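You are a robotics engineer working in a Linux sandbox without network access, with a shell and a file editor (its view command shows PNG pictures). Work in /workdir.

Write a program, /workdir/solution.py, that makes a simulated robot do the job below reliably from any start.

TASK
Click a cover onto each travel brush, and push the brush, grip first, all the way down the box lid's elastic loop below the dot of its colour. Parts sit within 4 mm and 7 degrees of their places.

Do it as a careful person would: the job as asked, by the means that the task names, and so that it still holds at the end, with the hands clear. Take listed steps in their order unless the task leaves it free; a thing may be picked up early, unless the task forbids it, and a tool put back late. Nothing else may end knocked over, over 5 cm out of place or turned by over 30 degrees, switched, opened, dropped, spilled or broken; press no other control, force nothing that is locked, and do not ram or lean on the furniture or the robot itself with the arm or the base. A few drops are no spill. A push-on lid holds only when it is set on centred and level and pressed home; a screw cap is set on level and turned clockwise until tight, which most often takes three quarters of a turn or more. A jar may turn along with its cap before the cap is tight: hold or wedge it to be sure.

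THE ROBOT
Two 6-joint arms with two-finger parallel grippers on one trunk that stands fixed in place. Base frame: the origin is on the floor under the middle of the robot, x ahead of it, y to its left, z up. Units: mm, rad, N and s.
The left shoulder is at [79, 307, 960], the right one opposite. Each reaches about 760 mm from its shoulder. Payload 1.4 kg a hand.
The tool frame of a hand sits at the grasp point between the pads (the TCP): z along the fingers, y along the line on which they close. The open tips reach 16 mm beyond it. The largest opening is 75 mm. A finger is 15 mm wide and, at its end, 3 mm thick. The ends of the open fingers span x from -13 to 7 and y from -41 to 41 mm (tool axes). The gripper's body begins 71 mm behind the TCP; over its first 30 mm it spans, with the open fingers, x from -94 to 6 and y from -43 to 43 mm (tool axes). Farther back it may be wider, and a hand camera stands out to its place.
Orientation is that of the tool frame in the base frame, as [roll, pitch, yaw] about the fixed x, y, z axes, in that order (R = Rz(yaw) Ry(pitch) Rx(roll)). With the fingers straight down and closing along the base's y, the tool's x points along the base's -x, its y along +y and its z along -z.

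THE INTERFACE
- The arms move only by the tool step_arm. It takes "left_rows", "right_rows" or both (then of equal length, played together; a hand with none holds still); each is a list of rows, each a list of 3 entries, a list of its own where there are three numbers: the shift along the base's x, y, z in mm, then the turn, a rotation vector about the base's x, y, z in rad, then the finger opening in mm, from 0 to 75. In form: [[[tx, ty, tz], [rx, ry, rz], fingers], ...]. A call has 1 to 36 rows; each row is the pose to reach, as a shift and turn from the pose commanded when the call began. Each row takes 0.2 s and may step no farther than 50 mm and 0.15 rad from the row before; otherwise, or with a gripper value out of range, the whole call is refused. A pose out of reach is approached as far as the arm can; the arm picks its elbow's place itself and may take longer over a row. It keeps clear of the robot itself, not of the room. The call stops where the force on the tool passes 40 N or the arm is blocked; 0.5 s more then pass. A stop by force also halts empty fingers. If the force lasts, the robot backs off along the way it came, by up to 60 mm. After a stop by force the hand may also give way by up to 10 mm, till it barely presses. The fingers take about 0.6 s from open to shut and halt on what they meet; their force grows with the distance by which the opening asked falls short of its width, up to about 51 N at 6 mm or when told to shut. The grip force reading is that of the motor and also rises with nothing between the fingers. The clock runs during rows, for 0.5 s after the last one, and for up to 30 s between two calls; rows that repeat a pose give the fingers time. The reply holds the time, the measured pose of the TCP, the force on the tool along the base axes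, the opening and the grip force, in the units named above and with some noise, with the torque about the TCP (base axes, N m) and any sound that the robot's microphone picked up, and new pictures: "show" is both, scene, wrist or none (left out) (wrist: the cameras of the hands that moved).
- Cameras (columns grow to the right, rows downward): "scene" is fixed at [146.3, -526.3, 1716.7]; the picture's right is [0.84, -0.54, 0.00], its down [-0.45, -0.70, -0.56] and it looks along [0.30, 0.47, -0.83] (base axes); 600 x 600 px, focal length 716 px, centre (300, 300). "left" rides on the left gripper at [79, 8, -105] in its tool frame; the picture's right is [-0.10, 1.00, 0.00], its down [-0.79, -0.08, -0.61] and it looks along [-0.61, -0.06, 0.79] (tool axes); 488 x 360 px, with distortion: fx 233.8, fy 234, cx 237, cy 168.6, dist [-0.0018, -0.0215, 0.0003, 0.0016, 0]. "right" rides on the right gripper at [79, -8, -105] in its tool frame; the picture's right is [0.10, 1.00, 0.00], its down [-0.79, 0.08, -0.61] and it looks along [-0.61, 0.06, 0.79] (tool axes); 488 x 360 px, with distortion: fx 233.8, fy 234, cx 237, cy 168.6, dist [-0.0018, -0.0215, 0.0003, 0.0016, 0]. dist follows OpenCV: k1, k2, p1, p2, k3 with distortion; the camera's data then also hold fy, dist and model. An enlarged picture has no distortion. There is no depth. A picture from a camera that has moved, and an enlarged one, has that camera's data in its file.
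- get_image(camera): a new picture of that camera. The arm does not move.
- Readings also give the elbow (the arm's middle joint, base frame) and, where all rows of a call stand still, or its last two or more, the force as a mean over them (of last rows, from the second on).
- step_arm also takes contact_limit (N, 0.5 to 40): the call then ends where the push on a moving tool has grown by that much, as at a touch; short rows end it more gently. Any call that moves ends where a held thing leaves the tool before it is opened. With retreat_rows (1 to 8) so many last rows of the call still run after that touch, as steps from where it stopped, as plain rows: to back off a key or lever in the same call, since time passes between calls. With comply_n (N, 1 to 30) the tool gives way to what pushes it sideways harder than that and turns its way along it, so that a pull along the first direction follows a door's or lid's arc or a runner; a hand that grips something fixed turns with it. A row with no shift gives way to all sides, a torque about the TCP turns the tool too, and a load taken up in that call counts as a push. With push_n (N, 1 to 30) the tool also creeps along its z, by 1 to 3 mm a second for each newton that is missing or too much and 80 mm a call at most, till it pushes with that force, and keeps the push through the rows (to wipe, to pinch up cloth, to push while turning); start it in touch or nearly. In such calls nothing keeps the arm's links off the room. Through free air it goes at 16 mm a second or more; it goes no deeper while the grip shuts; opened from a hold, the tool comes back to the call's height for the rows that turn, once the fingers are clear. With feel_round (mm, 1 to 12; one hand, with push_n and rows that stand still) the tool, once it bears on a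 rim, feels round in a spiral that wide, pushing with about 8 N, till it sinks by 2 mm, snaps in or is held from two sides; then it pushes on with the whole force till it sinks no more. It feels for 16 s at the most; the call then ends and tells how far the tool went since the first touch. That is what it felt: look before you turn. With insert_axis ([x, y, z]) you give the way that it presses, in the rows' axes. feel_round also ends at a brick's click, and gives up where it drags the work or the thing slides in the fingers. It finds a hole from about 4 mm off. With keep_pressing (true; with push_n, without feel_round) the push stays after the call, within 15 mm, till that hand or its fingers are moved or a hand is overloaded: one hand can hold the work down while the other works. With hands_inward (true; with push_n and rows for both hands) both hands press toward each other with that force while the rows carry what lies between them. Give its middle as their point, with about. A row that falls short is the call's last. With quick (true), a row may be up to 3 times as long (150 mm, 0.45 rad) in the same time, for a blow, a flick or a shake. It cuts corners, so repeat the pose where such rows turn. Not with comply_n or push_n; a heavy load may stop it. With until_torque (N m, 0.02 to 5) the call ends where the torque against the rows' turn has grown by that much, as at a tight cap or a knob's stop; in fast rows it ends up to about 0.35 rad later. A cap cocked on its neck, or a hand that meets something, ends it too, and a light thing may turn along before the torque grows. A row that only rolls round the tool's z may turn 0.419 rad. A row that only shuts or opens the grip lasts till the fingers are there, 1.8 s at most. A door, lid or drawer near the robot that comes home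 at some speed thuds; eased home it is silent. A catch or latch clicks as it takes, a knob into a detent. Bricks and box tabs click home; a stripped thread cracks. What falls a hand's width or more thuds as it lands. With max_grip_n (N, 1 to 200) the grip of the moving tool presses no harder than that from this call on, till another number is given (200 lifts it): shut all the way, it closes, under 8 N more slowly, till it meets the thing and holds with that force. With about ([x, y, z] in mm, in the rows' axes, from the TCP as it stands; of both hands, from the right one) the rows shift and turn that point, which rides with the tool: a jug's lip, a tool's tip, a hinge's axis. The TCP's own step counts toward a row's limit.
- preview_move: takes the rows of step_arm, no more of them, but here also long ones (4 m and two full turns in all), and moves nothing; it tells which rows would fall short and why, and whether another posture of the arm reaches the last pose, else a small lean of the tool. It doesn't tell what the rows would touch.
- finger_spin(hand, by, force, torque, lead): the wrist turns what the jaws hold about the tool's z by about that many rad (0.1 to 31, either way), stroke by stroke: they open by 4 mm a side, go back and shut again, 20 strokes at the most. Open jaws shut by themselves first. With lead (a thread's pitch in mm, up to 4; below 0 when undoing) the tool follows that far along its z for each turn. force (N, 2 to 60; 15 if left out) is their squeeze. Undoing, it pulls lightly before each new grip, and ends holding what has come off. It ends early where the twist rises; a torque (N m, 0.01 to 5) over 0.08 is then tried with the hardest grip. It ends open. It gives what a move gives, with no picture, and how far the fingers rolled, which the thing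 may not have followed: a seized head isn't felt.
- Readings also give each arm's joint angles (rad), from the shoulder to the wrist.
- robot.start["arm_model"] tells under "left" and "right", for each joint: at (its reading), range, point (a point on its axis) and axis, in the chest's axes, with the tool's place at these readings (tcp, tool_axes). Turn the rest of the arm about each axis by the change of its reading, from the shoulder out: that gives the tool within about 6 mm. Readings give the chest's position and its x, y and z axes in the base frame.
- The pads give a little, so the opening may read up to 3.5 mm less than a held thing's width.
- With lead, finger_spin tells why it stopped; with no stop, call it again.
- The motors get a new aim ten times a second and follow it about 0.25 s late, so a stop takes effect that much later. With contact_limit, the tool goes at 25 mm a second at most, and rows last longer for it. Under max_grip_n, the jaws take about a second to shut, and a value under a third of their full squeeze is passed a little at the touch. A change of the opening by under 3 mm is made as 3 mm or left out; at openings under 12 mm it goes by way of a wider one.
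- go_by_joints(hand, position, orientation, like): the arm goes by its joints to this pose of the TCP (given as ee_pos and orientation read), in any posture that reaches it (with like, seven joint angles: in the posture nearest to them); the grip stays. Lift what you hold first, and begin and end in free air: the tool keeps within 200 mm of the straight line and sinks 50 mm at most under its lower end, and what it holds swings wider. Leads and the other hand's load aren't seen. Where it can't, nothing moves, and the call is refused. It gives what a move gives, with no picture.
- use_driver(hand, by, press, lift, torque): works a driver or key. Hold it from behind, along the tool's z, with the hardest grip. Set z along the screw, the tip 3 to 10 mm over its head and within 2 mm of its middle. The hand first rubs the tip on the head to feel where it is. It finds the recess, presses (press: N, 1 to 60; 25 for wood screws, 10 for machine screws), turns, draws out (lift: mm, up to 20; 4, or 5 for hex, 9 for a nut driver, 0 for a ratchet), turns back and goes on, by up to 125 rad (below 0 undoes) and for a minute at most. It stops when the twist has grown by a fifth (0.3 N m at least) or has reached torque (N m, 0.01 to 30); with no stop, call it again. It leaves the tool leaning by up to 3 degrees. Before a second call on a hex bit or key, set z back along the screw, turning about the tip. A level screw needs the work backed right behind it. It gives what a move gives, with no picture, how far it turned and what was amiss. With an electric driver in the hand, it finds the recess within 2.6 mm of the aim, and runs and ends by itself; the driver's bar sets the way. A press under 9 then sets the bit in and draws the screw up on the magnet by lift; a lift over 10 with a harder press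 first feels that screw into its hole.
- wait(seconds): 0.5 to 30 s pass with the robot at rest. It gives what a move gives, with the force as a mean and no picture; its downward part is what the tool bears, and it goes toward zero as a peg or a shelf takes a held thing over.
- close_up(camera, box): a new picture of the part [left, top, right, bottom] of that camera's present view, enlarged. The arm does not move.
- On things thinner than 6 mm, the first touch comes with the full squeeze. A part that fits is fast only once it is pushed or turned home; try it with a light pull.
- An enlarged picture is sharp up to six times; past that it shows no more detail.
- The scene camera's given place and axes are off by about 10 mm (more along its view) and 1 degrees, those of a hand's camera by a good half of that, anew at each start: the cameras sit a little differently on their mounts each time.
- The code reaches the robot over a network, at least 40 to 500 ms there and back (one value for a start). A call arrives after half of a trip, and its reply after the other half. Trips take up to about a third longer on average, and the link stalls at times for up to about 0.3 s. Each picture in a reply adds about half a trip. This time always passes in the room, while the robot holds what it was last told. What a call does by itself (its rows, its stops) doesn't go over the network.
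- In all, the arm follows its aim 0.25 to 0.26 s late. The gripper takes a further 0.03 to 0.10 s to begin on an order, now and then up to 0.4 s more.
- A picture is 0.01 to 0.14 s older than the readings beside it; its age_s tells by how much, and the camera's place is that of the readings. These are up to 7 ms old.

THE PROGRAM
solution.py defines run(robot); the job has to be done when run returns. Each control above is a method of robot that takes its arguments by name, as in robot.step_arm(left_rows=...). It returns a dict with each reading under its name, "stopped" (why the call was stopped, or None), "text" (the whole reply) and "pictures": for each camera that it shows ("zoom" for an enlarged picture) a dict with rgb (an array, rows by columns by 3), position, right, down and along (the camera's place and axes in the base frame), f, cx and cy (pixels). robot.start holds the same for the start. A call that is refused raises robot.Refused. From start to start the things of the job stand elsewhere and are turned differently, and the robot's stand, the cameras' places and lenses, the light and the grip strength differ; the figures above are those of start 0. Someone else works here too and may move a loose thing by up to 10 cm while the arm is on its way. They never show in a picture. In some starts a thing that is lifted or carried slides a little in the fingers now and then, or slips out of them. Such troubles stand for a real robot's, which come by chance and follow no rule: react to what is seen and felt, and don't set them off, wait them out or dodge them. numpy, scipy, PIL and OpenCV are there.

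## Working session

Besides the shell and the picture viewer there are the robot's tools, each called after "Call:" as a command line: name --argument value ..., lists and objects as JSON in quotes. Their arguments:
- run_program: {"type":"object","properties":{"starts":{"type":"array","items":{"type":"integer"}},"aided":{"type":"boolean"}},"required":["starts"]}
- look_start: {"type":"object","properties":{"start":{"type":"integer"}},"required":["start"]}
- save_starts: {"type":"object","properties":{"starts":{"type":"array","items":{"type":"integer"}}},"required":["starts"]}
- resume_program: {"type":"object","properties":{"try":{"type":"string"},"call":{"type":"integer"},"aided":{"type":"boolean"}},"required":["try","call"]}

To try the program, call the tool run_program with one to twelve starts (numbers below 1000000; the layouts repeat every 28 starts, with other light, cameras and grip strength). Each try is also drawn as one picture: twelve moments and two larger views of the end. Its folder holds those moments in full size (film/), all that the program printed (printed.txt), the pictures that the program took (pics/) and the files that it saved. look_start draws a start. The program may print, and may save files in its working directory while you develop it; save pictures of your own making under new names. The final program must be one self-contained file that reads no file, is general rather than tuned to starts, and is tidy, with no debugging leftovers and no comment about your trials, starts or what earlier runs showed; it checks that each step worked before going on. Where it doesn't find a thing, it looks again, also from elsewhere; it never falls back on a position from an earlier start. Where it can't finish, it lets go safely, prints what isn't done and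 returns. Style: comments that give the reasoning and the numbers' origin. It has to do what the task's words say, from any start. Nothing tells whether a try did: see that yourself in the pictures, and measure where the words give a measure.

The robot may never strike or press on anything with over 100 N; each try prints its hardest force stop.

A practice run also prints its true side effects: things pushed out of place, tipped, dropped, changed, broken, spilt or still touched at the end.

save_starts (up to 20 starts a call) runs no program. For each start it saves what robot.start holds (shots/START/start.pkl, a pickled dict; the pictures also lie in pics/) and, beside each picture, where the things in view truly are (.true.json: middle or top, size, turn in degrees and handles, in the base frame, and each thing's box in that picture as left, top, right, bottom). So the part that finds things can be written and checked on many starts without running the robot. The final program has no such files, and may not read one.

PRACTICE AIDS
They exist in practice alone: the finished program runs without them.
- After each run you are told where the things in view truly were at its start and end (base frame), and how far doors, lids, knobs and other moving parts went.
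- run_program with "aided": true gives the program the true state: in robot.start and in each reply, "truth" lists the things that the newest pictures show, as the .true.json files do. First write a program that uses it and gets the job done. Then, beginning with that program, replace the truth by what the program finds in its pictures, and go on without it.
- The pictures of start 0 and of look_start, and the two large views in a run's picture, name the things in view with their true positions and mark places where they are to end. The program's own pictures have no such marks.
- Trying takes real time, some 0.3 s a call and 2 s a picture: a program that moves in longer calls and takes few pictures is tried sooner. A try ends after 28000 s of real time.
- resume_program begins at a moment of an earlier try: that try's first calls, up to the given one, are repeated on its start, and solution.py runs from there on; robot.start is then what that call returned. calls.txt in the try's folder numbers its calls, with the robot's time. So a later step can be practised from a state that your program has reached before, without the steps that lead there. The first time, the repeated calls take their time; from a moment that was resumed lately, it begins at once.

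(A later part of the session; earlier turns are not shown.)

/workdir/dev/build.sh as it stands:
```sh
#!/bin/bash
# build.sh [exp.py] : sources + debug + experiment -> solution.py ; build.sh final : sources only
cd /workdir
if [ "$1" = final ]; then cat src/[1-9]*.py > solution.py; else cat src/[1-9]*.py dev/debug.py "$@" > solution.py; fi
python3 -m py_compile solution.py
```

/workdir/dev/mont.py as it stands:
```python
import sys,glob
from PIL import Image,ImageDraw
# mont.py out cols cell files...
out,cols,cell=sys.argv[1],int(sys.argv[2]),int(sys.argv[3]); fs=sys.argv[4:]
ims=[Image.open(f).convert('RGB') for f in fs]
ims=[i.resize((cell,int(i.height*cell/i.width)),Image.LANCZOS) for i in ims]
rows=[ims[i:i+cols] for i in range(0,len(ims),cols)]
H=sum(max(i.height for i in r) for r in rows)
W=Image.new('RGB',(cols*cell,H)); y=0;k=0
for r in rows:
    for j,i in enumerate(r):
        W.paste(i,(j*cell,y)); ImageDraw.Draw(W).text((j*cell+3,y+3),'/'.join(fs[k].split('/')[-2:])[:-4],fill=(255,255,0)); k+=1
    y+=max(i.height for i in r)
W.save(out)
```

Call:
run_program --starts '[2,26,11,10]'

```text
start 2: the program ran to its end; ended at 849 s after 437 calls; force stops 0; side effects: none; picture: runs/018_start2/film.png
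truly, at the start (base frame, mm): walnut sketch box middle [290.0, 10.0, 760.0], turned -90.0 degrees; red travel brush middle [330.0, 209.0, 798.0], turned -86.0 degrees; yellow travel brush middle [324.0, 288.0, 799.0], turned -86.0 degrees; green travel brush middle [333.0, 169.0, 800.0], turned -86.0 degrees; blue travel brush middle [327.0, 249.0, 801.0], turned -86.0 degrees; brass travel cover middle [295.0, -143.0, 798.0], turned -88.0 degrees; brass travel cover middle [296.0, -183.0, 798.0], turned -88.0 degrees; brass travel cover middle [297.0, -223.0, 798.0], turned -88.0 degrees; brass travel cover middle [299.0, -263.0, 798.0], turned -88.0 degrees; blue brush loop middle [432.0, -41.0, 795.0], slid to -0.0 (shut 0.0, open 3.0); red brush loop middle [432.0, 61.0, 795.0], slid to -0.0 (shut 0.0, open 3.0); cover peg block middle [297.0, -203.0, 759.0], turned -88.0 degrees; green brush loop middle [432.0, -7.0, 795.0], slid to -0.0 (shut 0.0, open 3.0); yellow brush loop middle [432.0, 27.0, 795.0], slid to -0.0 (shut 0.0, open 3.0); drilled brush stand middle [329.0, 229.0, 757.0], turned -86.0 degrees; walnut box lid middle [497.0, 10.0, 832.0], turned to 145.0 degrees (shut 0.0, open 145.0)
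truly, at the end (base frame, mm): walnut sketch box middle [290.0, 10.0, 760.0], turned -90.0 degrees; red travel brush middle [449.0, 61.0, 805.0], turned -162.0 degrees; yellow travel brush middle [450.0, 27.0, 806.0], turned 161.0 degrees; green travel brush middle [451.0, -7.0, 806.0], turned -145.0 degrees; blue travel brush middle [452.0, -41.0, 807.0], turned -161.0 degrees; brass travel cover middle [480.0, 28.0, 827.0], turned -175.0 degrees; brass travel cover middle [480.0, -41.0, 827.0], turned -139.0 degrees; brass travel cover middle [480.0, -8.0, 827.0], turned -125.0 degrees; brass travel cover middle [480.0, 61.0, 827.0], turned -146.0 degrees; cover peg block middle [298.0, -203.0, 759.0], turned -88.0 degrees; drilled brush stand middle [329.0, 229.0, 757.0], turned -86.0 degrees; first toggle clip middle [470.0, -545.0, 773.0], turned to 115.0 degrees (shut 0.0, open 115.0); blue brush loop middle [432.0, -41.0, 795.0], slid to 0.1 (shut 0.0, open 3.0); third toggle clip middle [553.0, -497.0, 773.0], turned to 115.0 degrees (shut 0.0, open 115.0); label middle [516.0, 595.0, 815.0], turned -90.0 degrees; steel brush washer middle [522.0, -545.0, 773.0], turned -90.0 degrees
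truly, parts that move: blue brush loop slides from 0 (shut) to 3 (open) mm: -0 at the start, -0 to 0.9 on the way, 0.1 at the end; red brush loop slides from 0 (shut) to 3 (open) mm: -0 at the start, -0 to 0.6 on the way, 0.1 at the end; green brush loop slides from 0 (shut) to 3 (open) mm: -0 at the start, -0 to 0.9 on the way, 0.2 at the end; yellow brush loop slides from 0 (shut) to 3 (open) mm: -0 at the start, -0 to 0.5 on the way, 0.1 at the end; walnut box lid turns from 0 (shut) to 145 (open) degrees: 145 at the start, 145 to 145 on the way, 145 at the end; first toggle clip turns from 0 (shut) to 115 (open) degrees: 115 at the start, 115 to 115 on the way, 115 at the end; third toggle clip turns from 0 (shut) to 115 (open) degrees: 115 at the start, 115 to 115 on the way, 115 at the end
{'stand': [None, None, None, None], 'pegs': [None, None, None, None], 'lid': ['home', 'home', 'home', 'home']}

start 26: the program ran to its end; ended at 939 s after 508 calls; force stops 0; side effects: none; picture: runs/018_start26/film.png
truly, at the start (base frame, mm): walnut sketch box middle [440.0, 10.0, 760.0], turned -90.0 degrees; red travel brush middle [511.0, 213.0, 798.0], turned -90.0 degrees; yellow travel brush middle [512.0, 293.0, 799.0], turned -90.0 degrees; green travel brush middle [511.0, 173.0, 800.0], turned -90.0 degrees; blue travel brush middle [511.0, 253.0, 801.0], turned -90.0 degrees; brass travel cover middle [457.0, -173.0, 798.0], turned -74.0 degrees; brass travel cover middle [468.0, -211.0, 798.0], turned -74.0 degrees; brass travel cover middle [478.0, -250.0, 798.0], turned -74.0 degrees; brass travel cover middle [489.0, -288.0, 798.0], turned -74.0 degrees; cover peg block middle [473.0, -230.0, 759.0], turned -74.0 degrees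; drilled brush stand middle [511.0, 233.0, 757.0], turned -90.0 degrees; first toggle clip middle [620.0, -545.0, 773.0], turned to 115.0 degrees (shut 0.0, open 115.0)
truly, at the end (base frame, mm): walnut sketch box middle [440.0, 10.0, 760.0], turned -90.0 degrees; red travel brush middle [599.0, 61.0, 805.0], turned -160.0 degrees; yellow travel brush middle [600.0, 27.0, 806.0], turned -161.0 degrees; green travel brush middle [600.0, -8.0, 807.0], turned -139.0 degrees; blue travel brush middle [601.0, -41.0, 807.0], turned -161.0 degrees; brass travel cover middle [630.0, 26.0, 827.0], turned -98.0 degrees; brass travel cover middle [630.0, -41.0, 827.0], turned -99.0 degrees; brass travel cover middle [630.0, 61.0, 827.0], turned -99.0 degrees; brass travel cover middle [630.0, -8.0, 827.0], turned -91.0 degrees; cover peg block middle [473.0, -231.0, 759.0], turned -74.0 degrees; drilled brush stand middle [511.0, 233.0, 757.0], turned -90.0 degrees
truly, parts that move: first toggle clip turns from 0 (shut) to 115 (open) degrees: 115 at the start, 115 to 115 on the way, 115 at the end; red brush loop slides from 0 (shut) to 3 (open) mm: -0 at the start, -0 to 1.7 on the way, 0.1 at the end; yellow brush loop slides from 0 (shut) to 3 (open) mm: -0 at the start, -0 to 0.5 on the way, 0.1 at the end; green brush loop slides from 0 (shut) to 3 (open) mm: -0 at the start, -0 to 1.1 on the way, 0.2 at the end; blue brush loop slides from 0 (shut) to 3 (open) mm: -0 at the start, -0 to 0.9 on the way, 0.1 at the end; walnut box lid turns from 0 (shut) to 145 (open) degrees: 145 at the start, 145 to 145 on the way, 145 at the end
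{'stand': [None, None, None, None], 'pegs': [None, None, None, None], 'lid': ['home', 'home', 'home', 'home']}

start 11: the program ran to its end; ended at 258 s after 173 calls; force stops 0; side effects: tb cover1 is still touched; picture: runs/018_start11/film.png
truly, at the start (base frame, mm): walnut sketch box middle [290.0, -140.0, 760.0], turned -90.0 degrees; red travel brush middle [302.0, 59.0, 798.0], turned -100.0 degrees; yellow travel brush middle [315.0, 138.0, 799.0], turned -100.0 degrees; green travel brush middle [295.0, 20.0, 800.0], turned -100.0 degrees; blue travel brush middle [308.0, 99.0, 801.0], turned -100.0 degrees; brass travel cover middle [313.0, -310.0, 798.0], turned -67.0 degrees; brass travel cover middle [329.0, -347.0, 798.0], turned -67.0 degrees; brass travel cover middle [344.0, -384.0, 798.0], turned -67.0 degrees; brass travel cover middle [360.0, -421.0, 798.0], turned -67.0 degrees; drilled brush stand middle [305.0, 79.0, 757.0], turned -100.0 degrees; cover peg block middle [337.0, -365.0, 759.0], turned -67.0 degrees; blue brush loop middle [432.0, -191.0, 795.0], slid to -0.0 (shut 0.0, open 3.0); red brush loop middle [432.0, -89.0, 795.0], slid to -0.0 (shut 0.0, open 3.0); green brush loop middle [432.0, -157.0, 795.0], slid to -0.0 (shut 0.0, open 3.0); yellow brush loop middle [432.0, -123.0, 795.0], slid to -0.0 (shut 0.0, open 3.0); walnut box lid middle [497.0, -140.0, 832.0], turned to 145.0 degrees (shut 0.0, open 145.0)
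truly, at the end (base frame, mm): walnut sketch box middle [290.0, -140.0, 760.0], turned -90.0 degrees; red travel brush middle [302.0, 59.0, 798.0], turned -100.0 degrees; yellow travel brush middle [316.0, 136.0, 799.0], turned -99.0 degrees; green travel brush middle [295.0, 20.0, 800.0], turned -100.0 degrees; blue travel brush middle [308.0, 99.0, 801.0], turned -100.0 degrees; brass travel cover middle [317.0, 131.0, 837.0], turned 55.0 degrees; brass travel cover middle [306.0, -314.0, 986.0], turned -22.0 degrees; brass travel cover middle [345.0, -384.0, 798.0], turned -67.0 degrees; brass travel cover middle [361.0, -421.0, 798.0], turned -67.0 degrees; cover peg block middle [338.0, -366.0, 759.0], turned -67.0 degrees; blue brush loop middle [432.0, -191.0, 795.0], slid to -0.0 (shut 0.0, open 3.0); green brush loop middle [432.0, -157.0, 795.0], slid to -0.0 (shut 0.0, open 3.0); walnut box lid middle [497.0, -140.0, 832.0], turned to 145.0 degrees (shut 0.0, open 145.0); yellow brush loop middle [432.0, -123.0, 795.0], slid to -0.0 (shut 0.0, open 3.0); label middle [516.0, 445.0, 815.0], turned -90.0 degrees; red brush loop middle [432.0, -89.0, 795.0], slid to -0.0 (shut 0.0, open 3.0)
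truly, parts that move: blue brush loop slides from 0 (shut) to 3 (open) mm: -0 at the start, -0 to -0 on the way, -0 at the end; red brush loop slides from 0 (shut) to 3 (open) mm: -0 at the start, -0 to -0 on the way, -0 at the end; green brush loop slides from 0 (shut) to 3 (open) mm: -0 at the start, -0 to -0 on the way, -0 at the end; yellow brush loop slides from 0 (shut) to 3 (open) mm: -0 at the start, -0 to -0 on the way, -0 at the end; walnut box lid turns from 0 (shut) to 145 (open) degrees: 145 at the start, 145 to 145 on the way, 145 at the end
Trouble: the left hand did not see the part that it was to take
Trouble: the brush was not seen
Trouble: the brush was not seen
Trouble: the brush was not seen
Trouble: the brush was not seen
Trouble: the brush was not seen
Trouble: the brush was not seen
Trouble: the brush was not seen
{'stand': ['brush', 'brush', 'brush', 'brush'], 'pegs': ['cover', 'cover', None, None], 'lid': [None, None, None, None]}

start 10: the program ran to its end; ended at 779 s after 463 calls; force stops 0; side effects: none; picture: runs/018_start10/film.png
truly, at the start (base frame, mm): walnut sketch box middle [340.0, 60.0, 760.0], turned -90.0 degrees; red travel brush middle [397.0, 276.0, 798.0], turned -102.0 degrees; yellow travel brush middle [413.0, 354.0, 799.0], turned -102.0 degrees; green travel brush middle [388.0, 237.0, 800.0], turned -102.0 degrees; blue travel brush middle [405.0, 315.0, 801.0], turned -102.0 degrees; brass travel cover middle [406.0, -98.0, 798.0], turned -84.0 degrees; brass travel cover middle [410.0, -138.0, 798.0], turned -84.0 degrees; brass travel cover middle [414.0, -178.0, 798.0], turned -84.0 degrees; brass travel cover middle [418.0, -218.0, 798.0], turned -84.0 degrees; red brush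 loop middle [482.0, 111.0, 795.0], slid to -0.0 (shut 0.0, open 3.0); drilled brush stand middle [401.0, 296.0, 757.0], turned -102.0 degrees; yellow brush loop middle [482.0, 77.0, 795.0], slid to -0.0 (shut 0.0, open 3.0); first toggle clip middle [520.0, -495.0, 773.0], turned to 115.0 degrees (shut 0.0, open 115.0); green brush loop middle [482.0, 43.0, 795.0], slid to -0.0 (shut 0.0, open 3.0); blue brush loop middle [482.0, 9.0, 795.0], slid to -0.0 (shut 0.0, open 3.0); walnut box lid middle [547.0, 60.0, 832.0], turned to 145.0 degrees (shut 0.0, open 145.0)
truly, at the end (base frame, mm): walnut sketch box middle [340.0, 60.0, 760.0], turned -90.0 degrees; red travel brush middle [499.0, 111.0, 805.0], turned -175.0 degrees; yellow travel brush middle [500.0, 77.0, 806.0], turned 160.0 degrees; green travel brush middle [501.0, 44.0, 806.0], turned 160.0 degrees; blue travel brush middle [502.0, 9.0, 807.0], turned 131.0 degrees; brass travel cover middle [530.0, 77.0, 827.0], turned -95.0 degrees; brass travel cover middle [530.0, 9.0, 827.0], turned -123.0 degrees; brass travel cover middle [530.0, 110.0, 827.0], turned -92.0 degrees; brass travel cover middle [530.0, 43.0, 827.0], turned -115.0 degrees; drilled brush stand middle [401.0, 296.0, 757.0], turned -102.0 degrees; cover peg block middle [413.0, -158.0, 759.0], turned -84.0 degrees; first toggle clip middle [520.0, -495.0, 773.0], turned to 115.0 degrees (shut 0.0, open 115.0); third toggle clip middle [603.0, -447.0, 773.0], turned to 115.0 degrees (shut 0.0, open 115.0); steel brush washer middle [572.0, -495.0, 773.0], turned -90.0 degrees; red brush loop middle [482.0, 111.0, 795.0], slid to 0.2 (shut 0.0, open 3.0); blue brush loop middle [482.0, 9.0, 795.0], slid to 0.1 (shut 0.0, open 3.0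)
truly, parts that move: red brush loop slides from 0 (shut) to 3 (open) mm: -0 at the start, -0 to 0.6 on the way, 0.2 at the end; yellow brush loop slides from 0 (shut) to 3 (open) mm: -0 at the start, -0 to 0.4 on the way, 0.1 at the end; first toggle clip turns from 0 (shut) to 115 (open) degrees: 115 at the start, 115 to 115 on the way, 115 at the end; green brush loop slides from 0 (shut) to 3 (open) mm: -0 at the start, -0 to 0.5 on the way, 0.1 at the end; blue brush loop slides from 0 (shut) to 3 (open) mm: -0 at the start, -0 to 0.3 on the way, 0.1 at the end; walnut box lid turns from 0 (shut) to 145 (open) degrees: 145 at the start, 145 to 145 on the way, 145 at the end; third toggle clip turns from 0 (shut) to 115 (open) degrees: 115 at the start, 115 to 115 on the way, 115 at the end
{'stand': [None, None, None, None], 'pegs': [None, None, None, None], 'lid': ['home', 'home', 'home', 'home']}
```

```bash
cd /workdir; sed -n '/== set_cover/,$p' runs/018_start11/log.txt | head -60 | cut -c1-190
```

```text
== set_cover c46 t76.6 right ccc- bbbb ----
   [020 c48] stand score 0.32 n 190 at [297.8  77.9 723.4] sd [1.1 1.5 2.5] moved [ -9.1  -4.1 -19.8  -1.7   2.7  -1.2]
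   [021 c49] stand score 0.82 n 180 at [288.   87.1 744.4] sd [0.6 1.  1.3] moved [-21.6   1.8   1.3   0.8   0.6  -0.1]
   [022 c50] cover score 0.79 n 78 at [278.9  76.  873.4] sd [0.6 1.  0.4] moved [ 0.  -0.1 -0.1  0.1  0.  -0. ]
      seat right h 56.9 [0.2 0.1 6.5] slant 29.6 gap 10.6
   [023 c52] cover score 0.78 n 76 at [303.6 123.2 866.1] sd [0.5 1.  0.3] moved [-0.1 -0.1  0.4  0.   0.2 -0. ]
      seat right h 56.6 [0.3 0.  6.4] slant 29.8 gap 10.6
   [024 c53] brush score 0.71 n 84 at [313.3 135.3 798.9] sd [0.5 0.9 1. ] moved [ 0.1  1.   0.1  0.2 -0.   0. ]
      c54 set_cover off [-1.7  1.1 -0.4] F [-4.  -6.7 -1.9]
      c61 set_cover off [-0.2 -0.5 -0.4] F [ 0.4 -0.9  0.9]
      c62 set_cover off [-0.5 -0.3  0.2] F [0.1 0.7 2.5]
      c63 set_cover off [-0.4  0.2  0.1] F [0.8 0.1 2.2]
      c64 set_cover off [-0.1  0.1  0.2] F [ 0.7 -1.1  2.4]
== take_cover c66 t110.8 ccc- bbbC ----
      take_top stand 3 slant 20 heading -33
   [025 c69] stand score 0.72 n 366 at [302.6  75.5 742.5] sd [0.3 0.3 0.7] moved [ 0.  -0.3 -0.2 -0.  -0.  -0. ]
   [026 c71] stand score 0.70 n 364 at [303.7  74.8 743.3] sd [0.2 0.3 0.5] moved [ 1.1 -0.7  0.7  0.  -0.  -0. ]
   [027 c72] covered score 0.20 n 158 at [315.1 133.  798.8] sd [0.5 0.4 1. ] moved [ 0.1 -0.7  1.1  0.6  0.1  0. ]
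PRINT c72 Trouble: the left hand did not see the part that it was to take
== regroup c75 t123.9 ccc- bbbC ----
== take_stock c78 t132.4 stand ccc- bbbC ----
   [031 c80] stand score 0.71 n 357 at [303.1  75.5 741. ] sd [0.3 0.3 0.6] moved [-0.7  0.6 -0.8 -0.1 -0.1  0. ]
      STOCK stand True ['brush', 'brush', 'brush', 'brush'] [0, 0, 3, 0]
== take_stock c80 t134.6 pegs ccc- bbbb ----
   [032 c83] pegs score 0.92 n 279 at [ 317.8 -373.1  739.8] sd [0.4 0.1 0.5] moved [-2.1 -0.9 -1.8  0.   0.8 -0. ]
      STOCK pegs True ['cover', 'cover', 'cover', None] 
== take_stock c83 t143.6 lid ccc- bbbb ----
   [033 c85] lid score 0.89 n 295 at [ 393.3 -146.2  781.3] sd [0.3 0.2 0.5] moved [-0.1  0.2 -0.   0.6 -0.2 -0. ]
      STOCK lid True [None, None, None, None] 
== fetch_cover c85 t148.5 ccc- bbbb ----
      take_top pegs 2 slant 30 heading -42
   [034 c87] pegs score 0.91 n 256 at [ 318.8 -371.6  741.2] sd [0.4 0.4 0.5] moved [-0.9  0.6 -0.4 -0.   0.4 -0.2]
   [035 c89] pegs score 0.90 n 226 at [ 319.5 -371.4  741.8] sd [0.3 0.3 0.4] moved [-0.3  0.3  0.2 -0.2  0.   0. ]
   [036 c90] cover score 0.84 n 128 at [ 312.2 -352.3  760.2] sd [0.4 0.3 0.5] moved [-0.6 -0.1  0.2 -0.1 -0.1 -0. ]
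   [037 c100] cover score 0.85 n 128 at [ 312.3 -351.6  760.8] sd [0.3 0.2 0.3] moved [-0.4  0.6  0.6  0.1 -0.3  0. ]
      c102 lift off [ 1.1 -0.1 -0.8] F [ 0.5 -1.1 -3. ]
      c103 lift off [1.6 0.1 0.1] F [ 1.9  0.4 -3.7]
      c104 lift off [0.9 0.  1. ] F [ 1.   0.2 -3.4]
      c105 lift off [ 1.2 -0.   0.8] F [ 0.9 -0.3 -1.6]
   [038 c106] cover score 0.79 n 78 at [ 314.4 -351.9  871.9] sd [0.9 0.7 0.3] moved [ 0.4 -0.   0.3  0.  -0.6 -0. ]
      seat right h 56.3 [ 1.8 -0.   5.6] slant 29.5 gap 10.7
== set_cover c106 t182.5 right cc-- bbbb ----
   [039 c108] stand score 0.69 n 207 at [303.3  77.9 743. ] sd [0.6 0.8 1.2] moved [-1.1  1.9  0.9  0.8  0.5 -0.2]
   [040 c109] cover score 0.79 n 78 at [262.6  81.  874.8] sd [0.5 1.  0.3] moved [-0.  -0.   0.1  0.   0.1 -0. ]
      seat right h 56.2 [ 1.8 -0.   5.6] slant 29.6 gap 10.7
   [041 c111] cover score 0.76 n 78 at [303.8 121.7 863.8] sd [0.5 1.  0.4] moved [ 0.  -0.  -0.1  0.  -0.2 -0. ]
      seat right h 56.4 [1.8 0.  5.6] slant 29.4 gap 10.7
   [042 c112] brush score 0.36 n 80 at [315.9 134.  798.1] sd [0.6 1.1 1.3] moved [ 0.1  0.2  0.2 -0.4 -0.  -0. ]
PRINT c112 Trouble: the brush was not seen
== regroup c115 t193.3 cc-- bbbb ----
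== set_cover c116 t196.9 right cc-- bbbb ----
   [046 c118] stand score 0.72 n 201 at [304.   74.4 742.5] sd [0.7 0.8 1.2] moved [ 0.2 -0.8  0.5  0.2  0.1 -0.3]
   [047 c119] cover score 0.78 n 77 at [262.4  83.5 877. ] sd [0.5 1.  0.4] moved [ 0.1 -0.   0.4  0.  -0.2 -0. ]
      seat right h 55.9 [ 1.7 -0.   5.6] slant 29.2 gap 10.7
   [048 c121] cover score 0.77 n 77 at [303.7 122.9 864.8] sd [0.5 1.  0.4] moved [-0.  -0.  -0.1  0.  -0.1 -0. ]
      seat right h 56.0 [ 1.7 -0.   5.6] slant 29.1 gap 10.7
   [049 c122] brush score 0.37 n 82 at [315.6 134.2 798.3] sd [0.6 1.1 1.2] moved [ 0.3  0.8  0.3 -0.5 -0.  -0. ]
PRINT c122 Trouble: the brush was not seen
== regroup c125 t203.0 cc-- bbbb ----
== set_cover c126 t206.5 right cc-- bbbb ----
```

```bash
cd /workdir && python3 dev/mont.py /tmp/m.png 3 500 runs/018_start11/{020,024,026,027,028,031}_*.jpg; sed -n 1,22p runs/018_start11/log.txt | cut -c1-150
```

```text
   [001 c2] calibrate score 0.83 n 112 at [-1.4  3.5 -0.3] sd [0.2 0.1 0.3] moved [-1.4  3.5 -0.3 -0.1 -0.1  0.1]
   [002 c4] calibrate score 0.79 n 112 at [ 0.1 -0.   0.2] sd [0.1 0.1 0.1] moved [ 0.1 -0.   0.2 -0.  -0.1  0. ]
   [003 c6] calibrate score 0.81 n 112 at [-1.4  0.5 -6.7] sd [0.2 0.1 0.3] moved [-1.4  0.5 -6.7  0.  -0.   0.1]
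   [004 c8] calibrate score 0.79 n 112 at [0.1 0.  0.2] sd [0.1 0.1 0.1] moved [ 0.1  0.   0.2  0.1 -0.1  0.2]
== find c8 t6.3 stand cccc bbbb ----
   [005 c12] stand score 0.85 n 371 at [297.4  85.4 737.2] sd [0.2 0.3 1. ] moved [ 2.8 -2.7 -2.9  0.4  1.7 -3. ]
== find c12 t11.4 pegs cccc bbbb ----
   [006 c16] pegs score 0.90 n 358 at [ 350.2 -365.8  743.9] sd [0.3 0.2 0.8] moved [-0.1 -1.6  2.2 -1.6 -2.3  0.4]
== find c16 t18.8 lid cccc bbbb ----
   [007 c19] lid score 0.44 n 241 at [ 411.8 -130.2  776.2] sd [1.3 0.3 1.5] moved [-57.7   3.2  30.8   0.3   3.7   0.9]
   [008 c20] lid score 0.26 n 219 at [ 573.8 -122.5  756.4] sd [6.3 0.5 4.6] moved [-11.6  10.  -22.6   3.4   1.9   0.3]
   [009 c21] lid score 0.12 n 245 at [683.1 436.2 743. ] sd [10.4 12.2  6.3] moved [-24.4  -5.6 -38.4   1.1   6.7  -6. ]
   [010 c22] lid score 0.15 n 293 at [465.1 392.6 765. ] sd [3.5 5.8 3.5] moved [-46.8  16.2   9.6   3.3   3.7   2.2]
   [011 c25] lid score 0.88 n 291 at [ 391.1 -129.   780.8] sd [0.7 0.2 0.7] moved [-23.2  -8.3  18.1  -2.2   0.1  -4. ]
== take_stock c25 t29.4 stand cccc bbbb ----
   [012 c28] stand score 0.83 n 330 at [308.9  80.2 738.4] sd [0.3 0.3 0.6] moved [-1.8 -0.3 -0.6 -0.4 -0.1  0. ]
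      STOCK stand True ['brush', 'brush', 'brush', 'brush'] [0, 0, 3, 1]
== take_stock c28 t39.3 pegs cccc bbbb ----
   [013 c31] pegs score 0.93 n 336 at [ 324.2 -366.9  738.2] sd [0.3 0.1 0.4] moved [-7.5 -0.3 -0.5 -0.7  1.  -0.3]
      STOCK pegs True ['cover', 'cover', 'cover', 'cover'] 
== take_stock c31 t48.3 lid cccc bbbb ----
   [014 c33] lid score 0.89 n 296 at [ 391.  -133.   777.6] sd [0.3 0.2 0.5] moved [-1.5  1.8 -1.3  0.7  0.1  0. ]
```

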